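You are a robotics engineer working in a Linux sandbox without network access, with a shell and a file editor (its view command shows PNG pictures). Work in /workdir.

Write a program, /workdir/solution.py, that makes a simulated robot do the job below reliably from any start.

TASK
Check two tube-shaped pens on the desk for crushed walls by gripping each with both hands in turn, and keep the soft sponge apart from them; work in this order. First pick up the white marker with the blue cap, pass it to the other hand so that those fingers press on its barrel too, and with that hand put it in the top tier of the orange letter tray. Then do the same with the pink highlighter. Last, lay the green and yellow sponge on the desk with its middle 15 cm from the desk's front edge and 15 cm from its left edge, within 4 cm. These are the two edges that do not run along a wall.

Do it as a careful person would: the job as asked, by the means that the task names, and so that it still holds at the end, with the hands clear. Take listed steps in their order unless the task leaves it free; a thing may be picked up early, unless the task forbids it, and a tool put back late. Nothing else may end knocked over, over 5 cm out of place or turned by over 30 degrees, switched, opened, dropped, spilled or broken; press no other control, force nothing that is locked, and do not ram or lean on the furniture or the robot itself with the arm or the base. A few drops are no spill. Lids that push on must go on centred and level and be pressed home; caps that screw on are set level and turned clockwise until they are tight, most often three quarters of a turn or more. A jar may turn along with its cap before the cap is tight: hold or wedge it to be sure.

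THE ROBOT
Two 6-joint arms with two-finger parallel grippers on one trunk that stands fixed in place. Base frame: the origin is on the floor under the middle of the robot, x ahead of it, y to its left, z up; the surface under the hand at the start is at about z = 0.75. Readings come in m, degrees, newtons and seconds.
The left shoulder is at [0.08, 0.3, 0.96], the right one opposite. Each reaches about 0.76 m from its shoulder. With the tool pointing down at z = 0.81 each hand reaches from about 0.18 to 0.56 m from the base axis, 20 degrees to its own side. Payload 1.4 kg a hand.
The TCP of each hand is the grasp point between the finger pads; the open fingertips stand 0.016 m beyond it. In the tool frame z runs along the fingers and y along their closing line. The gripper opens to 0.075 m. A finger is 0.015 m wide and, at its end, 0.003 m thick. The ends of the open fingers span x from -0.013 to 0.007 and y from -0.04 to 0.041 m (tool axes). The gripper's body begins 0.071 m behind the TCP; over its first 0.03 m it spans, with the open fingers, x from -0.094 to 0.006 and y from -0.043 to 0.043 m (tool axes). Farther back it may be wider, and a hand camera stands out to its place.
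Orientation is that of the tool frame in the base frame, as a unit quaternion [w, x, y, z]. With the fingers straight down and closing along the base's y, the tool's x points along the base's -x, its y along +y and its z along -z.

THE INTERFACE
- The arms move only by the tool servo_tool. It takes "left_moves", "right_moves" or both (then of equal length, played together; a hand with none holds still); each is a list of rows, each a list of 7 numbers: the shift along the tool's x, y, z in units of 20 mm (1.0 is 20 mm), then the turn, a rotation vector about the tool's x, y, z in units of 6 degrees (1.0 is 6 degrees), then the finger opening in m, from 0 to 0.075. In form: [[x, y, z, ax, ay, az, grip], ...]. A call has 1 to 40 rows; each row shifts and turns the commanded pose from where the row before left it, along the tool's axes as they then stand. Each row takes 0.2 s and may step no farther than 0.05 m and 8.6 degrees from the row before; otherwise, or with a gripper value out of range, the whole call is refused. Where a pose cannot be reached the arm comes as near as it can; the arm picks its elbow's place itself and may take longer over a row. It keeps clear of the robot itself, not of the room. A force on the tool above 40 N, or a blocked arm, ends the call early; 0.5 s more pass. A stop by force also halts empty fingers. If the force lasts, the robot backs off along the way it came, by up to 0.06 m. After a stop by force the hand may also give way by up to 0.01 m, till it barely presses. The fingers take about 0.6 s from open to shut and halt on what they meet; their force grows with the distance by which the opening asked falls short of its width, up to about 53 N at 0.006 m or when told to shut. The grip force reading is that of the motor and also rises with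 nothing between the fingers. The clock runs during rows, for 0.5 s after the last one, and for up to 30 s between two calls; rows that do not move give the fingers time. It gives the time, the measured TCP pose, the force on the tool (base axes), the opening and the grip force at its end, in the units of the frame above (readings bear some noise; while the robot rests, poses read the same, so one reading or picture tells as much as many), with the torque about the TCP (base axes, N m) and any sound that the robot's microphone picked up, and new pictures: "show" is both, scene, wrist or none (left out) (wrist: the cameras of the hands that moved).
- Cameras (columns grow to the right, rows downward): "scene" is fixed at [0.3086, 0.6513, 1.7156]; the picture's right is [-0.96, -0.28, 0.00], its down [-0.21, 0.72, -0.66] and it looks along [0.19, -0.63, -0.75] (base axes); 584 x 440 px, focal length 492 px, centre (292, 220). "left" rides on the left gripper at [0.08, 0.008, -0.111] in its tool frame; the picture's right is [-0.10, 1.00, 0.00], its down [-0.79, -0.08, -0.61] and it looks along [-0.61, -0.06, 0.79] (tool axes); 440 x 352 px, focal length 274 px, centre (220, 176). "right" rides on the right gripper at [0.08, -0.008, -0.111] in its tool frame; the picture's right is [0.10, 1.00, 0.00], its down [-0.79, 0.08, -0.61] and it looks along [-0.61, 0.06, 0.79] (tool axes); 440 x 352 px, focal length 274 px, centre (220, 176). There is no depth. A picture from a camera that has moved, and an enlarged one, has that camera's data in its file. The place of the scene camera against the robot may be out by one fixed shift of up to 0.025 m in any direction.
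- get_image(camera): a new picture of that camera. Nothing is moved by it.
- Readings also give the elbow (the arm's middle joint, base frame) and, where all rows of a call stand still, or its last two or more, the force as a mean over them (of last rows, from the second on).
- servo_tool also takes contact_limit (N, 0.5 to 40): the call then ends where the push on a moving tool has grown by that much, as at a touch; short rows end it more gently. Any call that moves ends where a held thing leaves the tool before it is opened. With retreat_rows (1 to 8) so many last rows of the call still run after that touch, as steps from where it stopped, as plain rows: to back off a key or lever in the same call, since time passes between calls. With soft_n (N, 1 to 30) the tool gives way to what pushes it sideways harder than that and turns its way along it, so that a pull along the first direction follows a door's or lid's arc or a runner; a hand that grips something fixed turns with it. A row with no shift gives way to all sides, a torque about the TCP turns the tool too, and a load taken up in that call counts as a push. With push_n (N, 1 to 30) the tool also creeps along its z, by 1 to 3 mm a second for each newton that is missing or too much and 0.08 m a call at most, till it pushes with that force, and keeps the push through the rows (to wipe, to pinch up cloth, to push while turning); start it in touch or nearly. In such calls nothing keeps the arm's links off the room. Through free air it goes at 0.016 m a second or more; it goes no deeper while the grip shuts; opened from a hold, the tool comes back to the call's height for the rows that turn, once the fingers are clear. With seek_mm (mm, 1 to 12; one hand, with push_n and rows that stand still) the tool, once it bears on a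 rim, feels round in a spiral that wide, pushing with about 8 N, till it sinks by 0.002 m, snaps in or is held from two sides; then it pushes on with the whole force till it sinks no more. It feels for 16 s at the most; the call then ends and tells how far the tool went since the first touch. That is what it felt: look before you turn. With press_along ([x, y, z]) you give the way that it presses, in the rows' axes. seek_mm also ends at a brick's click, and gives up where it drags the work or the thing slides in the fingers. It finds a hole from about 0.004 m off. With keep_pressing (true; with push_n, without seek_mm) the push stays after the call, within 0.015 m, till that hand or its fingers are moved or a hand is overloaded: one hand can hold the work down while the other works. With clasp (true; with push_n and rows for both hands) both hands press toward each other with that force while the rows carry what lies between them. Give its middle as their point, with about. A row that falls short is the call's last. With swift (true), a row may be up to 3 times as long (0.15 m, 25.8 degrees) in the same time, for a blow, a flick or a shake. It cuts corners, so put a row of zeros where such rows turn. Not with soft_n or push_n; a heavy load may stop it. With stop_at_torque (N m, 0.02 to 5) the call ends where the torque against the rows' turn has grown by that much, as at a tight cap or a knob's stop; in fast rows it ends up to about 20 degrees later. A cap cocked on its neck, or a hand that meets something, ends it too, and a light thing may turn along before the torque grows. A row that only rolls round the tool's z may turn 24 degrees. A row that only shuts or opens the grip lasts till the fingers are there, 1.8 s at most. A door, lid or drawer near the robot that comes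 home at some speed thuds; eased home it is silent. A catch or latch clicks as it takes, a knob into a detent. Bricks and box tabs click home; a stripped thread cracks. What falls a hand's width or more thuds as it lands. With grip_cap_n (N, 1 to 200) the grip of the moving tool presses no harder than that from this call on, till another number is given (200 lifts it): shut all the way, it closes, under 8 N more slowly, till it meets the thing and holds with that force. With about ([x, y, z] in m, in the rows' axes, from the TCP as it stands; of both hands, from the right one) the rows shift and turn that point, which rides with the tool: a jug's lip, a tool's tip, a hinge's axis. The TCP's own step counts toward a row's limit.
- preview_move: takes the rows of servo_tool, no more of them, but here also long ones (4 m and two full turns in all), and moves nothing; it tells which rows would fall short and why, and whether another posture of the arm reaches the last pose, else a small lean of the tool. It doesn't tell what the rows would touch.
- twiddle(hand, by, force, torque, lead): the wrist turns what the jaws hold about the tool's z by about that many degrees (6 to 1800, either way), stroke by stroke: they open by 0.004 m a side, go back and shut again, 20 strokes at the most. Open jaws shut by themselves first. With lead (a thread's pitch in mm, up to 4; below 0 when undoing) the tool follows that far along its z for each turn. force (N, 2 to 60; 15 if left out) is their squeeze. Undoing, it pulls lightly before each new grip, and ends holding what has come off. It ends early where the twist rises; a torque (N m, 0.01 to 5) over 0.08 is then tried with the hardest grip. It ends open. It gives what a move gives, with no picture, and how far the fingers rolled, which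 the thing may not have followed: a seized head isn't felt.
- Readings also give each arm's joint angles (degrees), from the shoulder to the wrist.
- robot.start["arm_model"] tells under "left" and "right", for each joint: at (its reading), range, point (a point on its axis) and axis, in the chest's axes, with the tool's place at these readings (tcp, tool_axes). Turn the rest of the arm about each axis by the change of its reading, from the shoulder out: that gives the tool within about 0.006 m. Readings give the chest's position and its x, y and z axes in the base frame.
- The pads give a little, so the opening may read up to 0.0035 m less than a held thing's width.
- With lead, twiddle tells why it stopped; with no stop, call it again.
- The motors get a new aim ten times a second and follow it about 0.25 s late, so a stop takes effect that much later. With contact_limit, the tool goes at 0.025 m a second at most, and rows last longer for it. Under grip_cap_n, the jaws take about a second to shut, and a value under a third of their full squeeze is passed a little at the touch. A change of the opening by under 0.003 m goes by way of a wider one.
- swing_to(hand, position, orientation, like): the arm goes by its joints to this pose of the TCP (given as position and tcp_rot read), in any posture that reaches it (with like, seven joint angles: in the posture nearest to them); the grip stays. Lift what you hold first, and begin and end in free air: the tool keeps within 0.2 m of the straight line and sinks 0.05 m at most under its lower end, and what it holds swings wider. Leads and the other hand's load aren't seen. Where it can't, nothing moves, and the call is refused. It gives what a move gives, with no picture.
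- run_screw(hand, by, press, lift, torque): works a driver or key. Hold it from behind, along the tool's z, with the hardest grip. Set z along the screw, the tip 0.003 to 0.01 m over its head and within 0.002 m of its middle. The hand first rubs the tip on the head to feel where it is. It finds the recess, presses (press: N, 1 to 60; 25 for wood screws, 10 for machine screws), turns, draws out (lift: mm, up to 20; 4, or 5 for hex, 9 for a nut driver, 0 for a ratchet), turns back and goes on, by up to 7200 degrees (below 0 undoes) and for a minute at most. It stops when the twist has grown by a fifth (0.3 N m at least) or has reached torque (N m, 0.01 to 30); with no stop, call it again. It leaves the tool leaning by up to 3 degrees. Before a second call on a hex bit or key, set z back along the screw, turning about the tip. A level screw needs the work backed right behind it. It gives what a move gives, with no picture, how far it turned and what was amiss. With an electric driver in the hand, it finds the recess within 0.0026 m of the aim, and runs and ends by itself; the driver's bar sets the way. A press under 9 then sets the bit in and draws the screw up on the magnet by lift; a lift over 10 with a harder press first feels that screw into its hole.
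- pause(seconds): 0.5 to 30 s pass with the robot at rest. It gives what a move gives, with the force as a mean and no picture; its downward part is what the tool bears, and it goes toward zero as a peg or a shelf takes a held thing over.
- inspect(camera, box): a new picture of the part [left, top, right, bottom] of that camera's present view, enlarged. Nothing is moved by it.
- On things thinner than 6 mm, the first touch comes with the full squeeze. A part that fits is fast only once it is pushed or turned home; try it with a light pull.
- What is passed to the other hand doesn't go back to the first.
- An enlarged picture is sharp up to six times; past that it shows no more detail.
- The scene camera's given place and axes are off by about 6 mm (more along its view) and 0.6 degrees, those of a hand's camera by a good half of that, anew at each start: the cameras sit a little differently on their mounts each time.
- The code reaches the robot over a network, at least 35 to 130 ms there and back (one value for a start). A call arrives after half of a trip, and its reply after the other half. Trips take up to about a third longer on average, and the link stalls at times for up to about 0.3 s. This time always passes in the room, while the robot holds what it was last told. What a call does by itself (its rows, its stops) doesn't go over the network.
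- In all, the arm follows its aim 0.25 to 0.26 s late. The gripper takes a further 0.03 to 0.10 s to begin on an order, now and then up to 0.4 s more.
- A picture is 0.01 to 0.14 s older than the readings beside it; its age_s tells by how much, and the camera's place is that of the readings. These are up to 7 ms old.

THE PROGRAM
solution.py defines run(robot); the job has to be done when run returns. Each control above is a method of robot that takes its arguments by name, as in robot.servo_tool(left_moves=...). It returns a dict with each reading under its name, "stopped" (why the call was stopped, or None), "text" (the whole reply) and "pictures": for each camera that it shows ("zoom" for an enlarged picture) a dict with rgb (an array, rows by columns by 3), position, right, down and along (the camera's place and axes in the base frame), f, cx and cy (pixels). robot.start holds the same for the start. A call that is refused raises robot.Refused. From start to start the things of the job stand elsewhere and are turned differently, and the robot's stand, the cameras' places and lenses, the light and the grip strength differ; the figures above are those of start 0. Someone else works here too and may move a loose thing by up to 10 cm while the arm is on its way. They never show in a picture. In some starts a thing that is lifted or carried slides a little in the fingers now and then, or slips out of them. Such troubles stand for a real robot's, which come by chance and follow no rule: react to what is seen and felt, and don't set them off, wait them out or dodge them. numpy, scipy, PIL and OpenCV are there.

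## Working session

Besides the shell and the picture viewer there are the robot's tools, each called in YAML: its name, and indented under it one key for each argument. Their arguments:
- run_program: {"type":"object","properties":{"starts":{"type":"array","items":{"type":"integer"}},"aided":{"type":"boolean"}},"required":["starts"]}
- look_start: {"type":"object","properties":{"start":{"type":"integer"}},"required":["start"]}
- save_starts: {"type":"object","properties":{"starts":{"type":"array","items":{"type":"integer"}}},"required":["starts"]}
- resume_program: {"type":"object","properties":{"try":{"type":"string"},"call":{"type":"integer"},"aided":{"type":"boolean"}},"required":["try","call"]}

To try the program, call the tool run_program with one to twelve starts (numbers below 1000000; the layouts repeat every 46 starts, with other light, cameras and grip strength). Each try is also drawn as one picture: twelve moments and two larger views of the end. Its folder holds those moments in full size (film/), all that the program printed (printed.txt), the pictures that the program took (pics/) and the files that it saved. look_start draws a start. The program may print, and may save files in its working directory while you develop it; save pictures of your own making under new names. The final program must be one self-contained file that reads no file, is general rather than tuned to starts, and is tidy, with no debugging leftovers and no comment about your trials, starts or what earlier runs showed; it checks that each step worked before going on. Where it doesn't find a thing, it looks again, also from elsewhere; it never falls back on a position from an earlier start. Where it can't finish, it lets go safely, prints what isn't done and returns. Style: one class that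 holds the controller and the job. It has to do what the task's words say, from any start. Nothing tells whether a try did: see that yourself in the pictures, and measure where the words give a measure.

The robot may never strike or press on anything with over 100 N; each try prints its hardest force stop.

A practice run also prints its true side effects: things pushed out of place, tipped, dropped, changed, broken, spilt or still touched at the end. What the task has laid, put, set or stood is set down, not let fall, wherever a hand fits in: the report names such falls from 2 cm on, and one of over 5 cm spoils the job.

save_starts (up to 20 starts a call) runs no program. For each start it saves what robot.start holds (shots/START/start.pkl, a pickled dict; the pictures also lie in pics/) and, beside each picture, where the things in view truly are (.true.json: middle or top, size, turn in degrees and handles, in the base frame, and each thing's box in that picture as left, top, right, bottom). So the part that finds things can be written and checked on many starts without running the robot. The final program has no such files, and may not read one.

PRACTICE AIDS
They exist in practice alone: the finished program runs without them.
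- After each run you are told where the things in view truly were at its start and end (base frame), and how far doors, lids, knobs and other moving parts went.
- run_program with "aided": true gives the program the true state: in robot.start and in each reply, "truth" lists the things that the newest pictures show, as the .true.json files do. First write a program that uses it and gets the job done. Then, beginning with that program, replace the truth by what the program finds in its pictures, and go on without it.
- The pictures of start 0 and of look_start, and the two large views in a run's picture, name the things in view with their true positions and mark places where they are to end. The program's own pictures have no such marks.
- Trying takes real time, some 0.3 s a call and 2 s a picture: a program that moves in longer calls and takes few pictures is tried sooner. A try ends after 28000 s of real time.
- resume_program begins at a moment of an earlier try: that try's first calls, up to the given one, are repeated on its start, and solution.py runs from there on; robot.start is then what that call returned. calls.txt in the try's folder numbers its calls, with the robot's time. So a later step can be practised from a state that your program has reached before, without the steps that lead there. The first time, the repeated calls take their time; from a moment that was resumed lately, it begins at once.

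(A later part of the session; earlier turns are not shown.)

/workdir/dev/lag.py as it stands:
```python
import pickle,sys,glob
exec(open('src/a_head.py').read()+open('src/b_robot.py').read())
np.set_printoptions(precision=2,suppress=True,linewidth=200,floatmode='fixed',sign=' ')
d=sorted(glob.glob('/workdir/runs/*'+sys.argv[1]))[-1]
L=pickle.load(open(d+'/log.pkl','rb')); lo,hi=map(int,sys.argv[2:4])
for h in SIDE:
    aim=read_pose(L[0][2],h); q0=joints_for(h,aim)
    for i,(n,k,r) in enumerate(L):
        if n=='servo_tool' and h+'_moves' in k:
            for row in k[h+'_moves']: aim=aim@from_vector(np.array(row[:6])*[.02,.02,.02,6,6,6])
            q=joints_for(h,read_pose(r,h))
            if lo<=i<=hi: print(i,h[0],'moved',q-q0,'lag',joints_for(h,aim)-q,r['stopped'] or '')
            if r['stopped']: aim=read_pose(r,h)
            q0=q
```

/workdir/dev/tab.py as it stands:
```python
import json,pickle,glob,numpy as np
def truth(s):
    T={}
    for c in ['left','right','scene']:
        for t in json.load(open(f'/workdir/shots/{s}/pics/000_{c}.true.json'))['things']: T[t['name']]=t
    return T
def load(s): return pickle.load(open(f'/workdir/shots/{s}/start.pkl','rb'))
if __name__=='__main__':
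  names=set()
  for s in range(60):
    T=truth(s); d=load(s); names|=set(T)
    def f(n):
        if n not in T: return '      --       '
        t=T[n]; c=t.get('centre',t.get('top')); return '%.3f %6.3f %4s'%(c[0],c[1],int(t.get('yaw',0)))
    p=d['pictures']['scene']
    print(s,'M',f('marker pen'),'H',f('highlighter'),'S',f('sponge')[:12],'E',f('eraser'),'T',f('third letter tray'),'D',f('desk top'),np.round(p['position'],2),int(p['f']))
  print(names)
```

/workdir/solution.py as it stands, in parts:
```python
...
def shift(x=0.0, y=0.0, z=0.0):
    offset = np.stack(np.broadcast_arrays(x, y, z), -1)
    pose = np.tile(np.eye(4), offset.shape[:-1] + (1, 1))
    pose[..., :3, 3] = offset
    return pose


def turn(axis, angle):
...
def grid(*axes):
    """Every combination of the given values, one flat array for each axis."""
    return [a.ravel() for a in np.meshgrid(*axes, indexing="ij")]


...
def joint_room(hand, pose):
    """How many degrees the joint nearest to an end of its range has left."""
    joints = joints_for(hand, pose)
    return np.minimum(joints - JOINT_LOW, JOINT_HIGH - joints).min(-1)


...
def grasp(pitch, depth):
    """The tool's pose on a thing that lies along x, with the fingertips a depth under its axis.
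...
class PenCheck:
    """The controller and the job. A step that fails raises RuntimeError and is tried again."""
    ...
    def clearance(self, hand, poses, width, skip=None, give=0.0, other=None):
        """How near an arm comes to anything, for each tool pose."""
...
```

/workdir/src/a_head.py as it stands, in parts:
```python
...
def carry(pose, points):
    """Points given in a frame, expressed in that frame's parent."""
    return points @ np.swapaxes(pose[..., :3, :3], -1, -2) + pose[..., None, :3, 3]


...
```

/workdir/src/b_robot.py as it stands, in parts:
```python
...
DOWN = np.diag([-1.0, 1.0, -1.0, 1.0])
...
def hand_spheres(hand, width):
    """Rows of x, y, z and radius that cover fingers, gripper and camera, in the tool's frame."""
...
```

View /workdir/v/c.png

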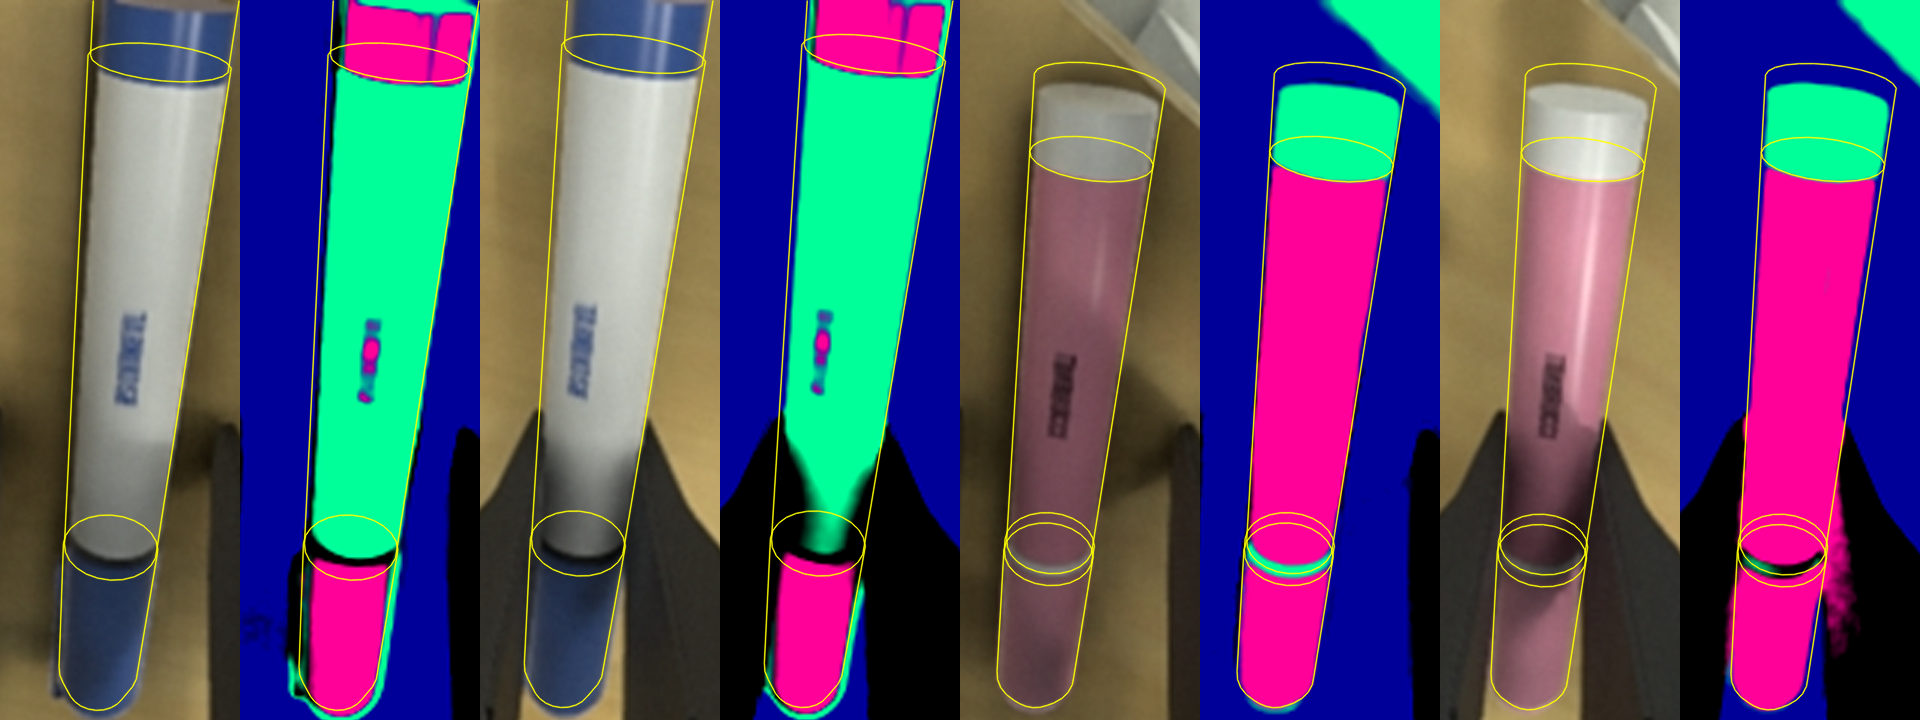

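```bash
cd /workdir && python dev/lag.py 010_start0 22 44 | grep ' l '; python dev/lag.py 010_start0 65 88 | grep ' l ' | cut -c1-130; python - <<'EOF'
import pickle
L=pickle.load(open('/workdir/runs/010_start0/log.pkl','rb'))
for i in(38,41,42,43,82): print(L[i][2]['left_joint angles'],L[i][2]['clock'])
EOF
```

```text
22 l moved [-121.23   59.45    3.29  -77.38   -1.70  -49.87] lag [-0.17  0.86  0.20 -0.54 -0.30 -0.44] 
24 l moved [ -3.90  12.11 -20.60  12.90  -6.70  -7.47] lag [-0.21  0.84 -0.48  0.17 -0.18 -0.20] 
26 l moved [-1.12  4.34 -1.67 -2.53  1.80  0.78] lag [-0.22  1.02 -0.75 -0.58  0.18  0.45] 
28 l moved [-0.23 -0.56  1.82 -2.35 -0.38  1.21] lag [-0.23 -0.96  0.74 -1.05 -0.16  0.44] 
29 l moved [ 0.01 -0.33  0.97 -1.32  0.09  0.27] lag [-0.27 -0.74 -0.03 -0.09 -0.16  0.22] 
30 l moved [-0.11  0.16 -0.49  1.22 -0.02 -0.29] lag [-0.20  0.90 -0.31 -0.04 -0.14 -0.33] 
31 l moved [-0.01 -0.01  0.01 -0.10  0.09 -0.31] lag [-0.20  0.91 -0.33  0.05 -0.23 -0.03] 
38 l moved [ 31.11  15.24 -61.24  45.81   5.92  91.63] lag [ 0.29  0.42  0.12 -0.26  0.37  0.45] 
41 l moved [ 0.25 -0.15  7.17 -4.94  0.49  0.53] lag [ 0.24 -1.78  0.91 -1.68  0.13  0.32] 
42 l moved [ 0.02 -1.26  1.20 -1.12 -0.03 -0.03] lag [ 0.27 -1.20  0.08 -0.92  0.04  0.26] 
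43 l moved [ 0.05  0.26 -1.06 -0.48  0.01 -0.01] lag [ 0.24  0.92 -0.32 -0.44 -0.06  0.22] 
44 l moved [-0.02  0.13 -0.27  0.28  0.12  0.02] lag [ 0.26  0.37  5.28 -5.63 -0.17  0.19] stopped in row 2 (left hand): the force on the tool changed by as much as was asked; the commanded pose now lies on the row's line, as far along as the tool got
65 l moved [-104.20   78.67  -10.71  -78.36   44.34  -37.17] lag [-0.55  0.48 -1.22  0.05 -0.25 -1.56] 
67 l moved [ -7.56   7.15 -14.17   7.50  -7.11  -5.77] lag [-0.34  0.73 -1.53  0.36 -0.11 -1.28] 
68 l moved [-0.16 -0.17 -0.85  0.40  0.14 -0.32] lag [-0.32 -0.80 -1.13 -0.13  0.25 -1.28] 
69 l moved [-0.02 -0.00  0.06 -0.07 -0.01 -0.01] lag [-0.29 -0.76 -1.18 -0.56  0.27 -1.27] 
71 l moved [-2.13  3.71 -0.64 -3.82  0.10 -0.10] lag [-0.39  0.57 -1.34 -0.35  0.11 -1.12] 
72 l moved [-0.14 -0.13 -0.59  0.17 -0.12 -0.12] lag [-0.42 -1.00 -1.19 -0.41 -0.29 -1.33] 
73 l moved [-0.00 -0.03 -0.06 -0.45 -0.06 -0.14] lag [-0.42 -1.12 -1.13 -0.02 -0.28 -1.18] 
75 l moved [-0.05  0.01 -0.04  0.17 -0.13  0.06] lag [-0.37 -1.13 -1.09 -0.20 -0.15 -1.25] 
82 l moved [ 19.00  -2.27 -44.55  49.18 -37.05  81.03] lag [ 0.18  2.16 -4.40  2.35 -0.18 -0.39] 
85 l moved [ 0.21  0.71  4.89 -4.49 -0.54 -0.03] lag [ 0.18  0.99 -1.72  0.67  0.11 -0.76] 
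86 l moved [-0.02  0.01 -0.62  0.76 -0.07 -0.34] lag [ 0.17  1.13 -2.64  1.03  0.54 -0.74] 
87 l moved [ 0.03  0.23 -0.39  0.47  0.44  0.13] lag [ 0.13  1.04 -2.25  0.70  0.44 -0.88] 
88 l moved [-0.02  0.04 -0.30  0.46 -0.04 -0.00] lag [ 0.16  0.64  3.26 -4.62  0.48 -0.87] stopped in row 3 (left hand): the force
[25.9, 56.6, 0.0, 34.7, 31.8, 91.0, -36.0] 64.6
[25.6, 56.3, 0.0, 42.3, 26.7, 90.5, -36.4] 65.8
[25.6, 55.1, 0.0, 43.3, 25.7, 90.5, -36.4] 66.6
[25.5, 55.4, 0.0, 42.1, 25.3, 90.6, -36.5] 67.6
[25.4, 53.2, 0.0, 41.9, 29.3, 90.1, -37.6] 134.9
```

```bash
cd /workdir && cat > dev/t10.py <<'EOF'
import sys,time; sys.path.insert(0,'/workdir/dev')
from tab import truth,load
exec(open('solution.py').read().split('# ======== dev')[0])
for s in[20,0,3,13]:
  job=PenCheck(SimpleNamespace(start=load(s))); t=truth(s)['third letter tray']; tray=shift(*t['top'])@turn('z',t['yaw']+90); job.where={'tray':tray}
  for th in(38,46,54):
    job.load=SimpleNamespace(name='marker',hand='left',pose=inv(shift(-.041)@grasp(th,.015)))
    u,v,yaw,roll=grid(np.arange(-.13,.071,.02),np.arange(-.06,.081,.01),np.arange(-110,11,10),np.arange(-30,31,15))
    tools=tray@shift(u,v,.016)@turn('z',yaw)@turn('x',roll)@inv(job.load.pose)
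    room=np.minimum(joint_room('left',tools),joint_room('left',shift(z=.035)@tools)); k=room>3
    g=np.full(len(u),-1.); g[k]=job.clearance('left',tools[k],.034,give=.06)
    line='%d %d:'%(s,th)
    for U in np.unique(u):
        i=np.argmax(np.where(u==U,g-1e-5*abs(roll),-2))
        if g[i]>-.01: line+=' u%d:%d(v%d y%d r%d)'%(round(U*100),g[i]*1e3,round(v[i]*100),yaw[i],roll[i])
    print(line,flush=True)
EOF
python dev/t10.py
```

```text
20 38: u-13:13(v6 y0 r-30) u-11:-3(v8 y0 r-30) u-9:-4(v8 y-20 r-30) u-7:-5(v8 y-20 r-30) u-5:-5(v8 y-20 r-30)
20 46: u-13:23(v0 y-30 r-30) u-11:8(v2 y-20 r-30) u-9:-3(v3 y-20 r-30) u-7:-5(v8 y-40 r-30) u-5:-5(v8 y-40 r-30) u-3:-5(v8 y-40 r-30) u-1:-5(v8 y-40 r-30)
20 54: u-13:31(v-1 y-70 r30) u-11:26(v-2 y-40 r-30) u-9:15(v0 y-70 r30) u-7:10(v0 y-80 r30) u-5:0(v2 y-70 r30) u-3:-6(v8 y-40 r-30) u-1:-6(v8 y-40 r-30) u1:-6(v8 y-40 r-30) u3:-6(v8 y-40 r-30)
0 38: u-13:15(v1 y-30 r-30) u-11:2(v8 y10 r-30) u-9:0(v4 y-80 r30) u-7:-5(v8 y-20 r-30) u-5:-5(v8 y-20 r-30) u-3:-5(v8 y-20 r-30) u-1:-5(v8 y-20 r-30)
0 46: u-13:32(v-1 y-30 r-30) u-11:21(v0 y-80 r30) u-9:15(v0 y-90 r30) u-7:5(v1 y-90 r30) u-5:2(v2 y-80 r30) u-3:-5(v8 y-40 r-30) u-1:-5(v8 y-40 r-30) u1:-5(v8 y-40 r-30) u3:-5(v8 y-40 r-30) u5:-5(v8 y-20 r-30)
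0 54: u-13:38(v-1 y-20 r-30) u-11:29(v-1 y-20 r-30) u-9:28(v-2 y-30 r-30) u-7:21(v-1 y-30 r-30) u-5:19(v-1 y-30 r-30) u-3:10(v0 y-80 r30) u-1:3(v1 y-80 r30) u1:-6(v8 y-40 r-30) u3:-6(v8 y-40 r-30) u5:-6(v8 y-40 r-30) u7:-6(v8 y-40 r-30)
3 38: u-13:23(v5 y10 r-30) u-11:8(v6 y10 r-30) u-9:0(v4 y-80 r30) u-7:-5(v8 y-20 r-30) u-5:-5(v8 y-20 r-30) u-3:-8(v8 y-10 r-30)
3 46: u-13:40(v-2 y-20 r-30) u-11:27(v-1 y-30 r-30) u-9:17(v1 y-70 r30) u-7:8(v2 y-70 r30) u-5:-5(v4 y-10 r-30) u-3:-5(v8 y-40 r-30) u-1:-5(v8 y-20 r-30) u1:-5(v8 y-20 r-30)
3 54: u-13:49(v0 y-20 r-15) u-11:39(v-1 y-30 r-15) u-9:28(v0 y-10 r-30) u-7:28(v-1 y-20 r-30) u-5:13(v0 y-30 r-30) u-3:1(v3 y-10 r-30) u-1:-6(v8 y-40 r-30) u1:-6(v8 y-40 r-30) u3:-6(v8 y-30 r-30)
13 38: u-13:27(v1 y-10 r-30) u-11:8(v6 y10 r-30) u-9:0(v4 y-80 r30) u-7:-5(v8 y-20 r-30) u-5:-5(v8 y-20 r-30)
13 46: u-13:43(v-1 y-10 r-30) u-11:34(v-1 y-20 r-30) u-9:21(v1 y-10 r-30) u-7:8(v2 y-70 r30) u-5:-5(v4 y-10 r-30) u-3:-5(v8 y-20 r-30) u-1:-5(v8 y-20 r-30)
13 54: u-13:50(v0 y0 r-30) u-11:42(v0 y-20 r-15) u-9:28(v-1 y-10 r-30) u-7:28(v-1 y-20 r-30) u-5:13(v0 y-30 r-30) u-3:1(v3 y-10 r-30) u-1:-6(v8 y-40 r-30) u1:-6(v8 y-30 r-30)
```

```bash
cd /workdir && sed -i 's/for th in(38,46,54)/for th in(54,60,66,74)/; s/grasp(th,.015)/turn("y",-th)@DOWN@shift(.003,0,-.002)/; s/for s in\[20,0,3,13\]/for s in[20,0,13,24]/; s/if g\[i\]>-.01:/if g[i]>.008 and U<0:/' dev/t10.py && python dev/t10.py; cat > dev/t6.py <<'EOF'
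exec(open('src/a_head.py').read()+open('src/b_robot.py').read())
A=hand_spheres('left',.045);B=hand_spheres('right',.035)
for tl in(46,54,60,66):
  line=str(tl)
  for flip,th in((0,0),(0,15),(0,30),(0,45),(180,0),(180,15),(180,30),(180,45)):
    line+=' | %d/%d '%(flip,th)+' '.join('%d'%(1e3*(cdist(carry(shift(-.041)@turn('x',psi)@turn("y",-tl)@DOWN@shift(.003,0,-.002),A[:,:3]),carry(shift(.003)@turn('z',flip)@grasp(th,.007),B[:,:3]))-A[:,3:]-B[:,3]).min()) for psi in (40,70,100))
  print(line)
EOF
python dev/t6.py
```

```text
20 54: u-13:30(v-1 y-70 r30) u-11:26(v-2 y-40 r-30) u-9:15(v0 y-70 r30) u-7:9(v0 y-80 r30)
20 60: u-13:38(v0 y-30 r-15) u-11:30(v0 y-30 r-15) u-9:21(v-3 y-40 r-30) u-7:19(v0 y-20 r-30) u-5:10(v1 y-20 r-30)
20 66: u-13:46(v0 y-10 r-30) u-11:32(v1 y-20 r-15) u-9:26(v-1 y-30 r-15) u-7:19(v0 y-30 r-15) u-5:16(v0 y-20 r-30)
20 74: u-13:48(v1 y-20 r0) u-11:34(v3 y-10 r-15) u-9:27(v2 y-20 r0) u-7:17(v-2 y-30 r-15) u-5:17(v1 y-20 r-15)
0 54: u-13:37(v-1 y-20 r-30) u-11:28(v-1 y-20 r-30) u-9:27(v-2 y-30 r-30) u-7:21(v0 y-20 r-30) u-5:19(v-1 y-30 r-30) u-3:9(v0 y-90 r30)
0 60: u-13:41(v-1 y-40 r0) u-11:33(v-1 y-30 r-15) u-9:23(v0 y-30 r-15) u-7:21(v0 y-30 r-15) u-5:19(v0 y-20 r-30) u-3:15(v0 y-20 r-30)
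0 66: u-13:46(v0 y-10 r-30) u-11:37(v0 y-30 r0) u-9:26(v1 y-20 r-15) u-7:26(v-2 y-30 r-15) u-5:16(v-2 y-20 r-30) u-3:10(v2 y-20 r-15)
0 74: u-13:48(v1 y-20 r0) u-11:34(v1 y-20 r0) u-9:27(v1 y-20 r0) u-7:25(v-2 y-30 r0) u-5:17(v0 y-20 r-15)
13 54: u-13:50(v0 y0 r-30) u-11:41(v0 y-20 r-15) u-9:31(v1 y-20 r-15) u-7:27(v-1 y-20 r-30) u-5:14(v0 y-30 r-30)
13 60: u-13:57(v1 y-30 r30) u-11:44(v1 y-20 r0) u-9:33(v-2 y-30 r-15) u-7:33(v0 y-20 r-15) u-5:21(v-1 y-20 r-30) u-3:15(v0 y-20 r-30)
13 66: u-13:58(v2 y-10 r0) u-11:48(v1 y-20 r15) u-9:36(v0 y-20 r0) u-7:34(v1 y-20 r0) u-5:26(v0 y-20 r-15) u-3:17(v3 y-10 r-15)
13 74: u-13:61(v3 y0 r0) u-11:46(v4 y0 r0) u-9:33(v4 y0 r0) u-7:26(v5 y0 r0) u-5:26(v2 y-10 r0) u-3:15(v4 y0 r-15)
24 54: u-13:60(v-4 y-10 r0) u-11:57(v-2 y0 r0) u-9:50(v-2 y0 r0) u-7:49(v-4 y-20 r0) u-5:48(v-1 y0 r0) u-3:30(v-1 y0 r15) u-1:13(v2 y0 r30)
24 60: u-13:60(v-4 y-10 r0) u-11:54(v-1 y0 r0) u-9:45(v-2 y0 r0) u-7:43(v-4 y-20 r0) u-5:43(v-3 y0 r0) u-3:26(v-1 y0 r0)
24 66: u-13:61(v-3 y0 r0) u-11:51(v-2 y0 r0) u-9:40(v-4 y0 r0) u-7:36(v-4 y0 r0) u-5:36(v-5 y-10 r0) u-3:23(v-1 y0 r15)
24 74: u-13:61(v-2 y0 r0) u-11:46(v-4 y0 r0) u-9:33(v-4 y0 r0) u-7:26(v-1 y0 r0) u-5:26(v-6 y-10 r0) u-3:16(v-4 y0 r15)
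46 | 0/0 16 24 28 | 0/15 0 15 21 | 0/30 -10 0 12 | 0/45 -13 -11 2 | 180/0 -16 -6 10 | 180/15 -14 6 22 | 180/30 -9 24 31 | 180/45 7 33 37
54 | 0/0 19 23 29 | 0/15 11 18 22 | 0/30 -2 5 14 | 0/45 -12 -8 3 | 180/0 -16 -7 12 | 180/15 -15 10 23 | 180/30 -4 27 31 | 180/45 20 32 37
60 | 0/0 16 23 28 | 0/15 11 18 22 | 0/30 4 10 14 | 0/45 -16 -6 4 | 180/0 -16 -5 12 | 180/15 -12 11 22 | 180/30 3 26 31 | 180/45 30 32 37
66 | 0/0 12 23 28 | 0/15 9 18 21 | 0/30 0 10 14 | 0/45 -18 -4 3 | 180/0 -15 -7 12 | 180/15 -11 13 22 | 180/30 12 26 30 | 180/45 30 32 37
```

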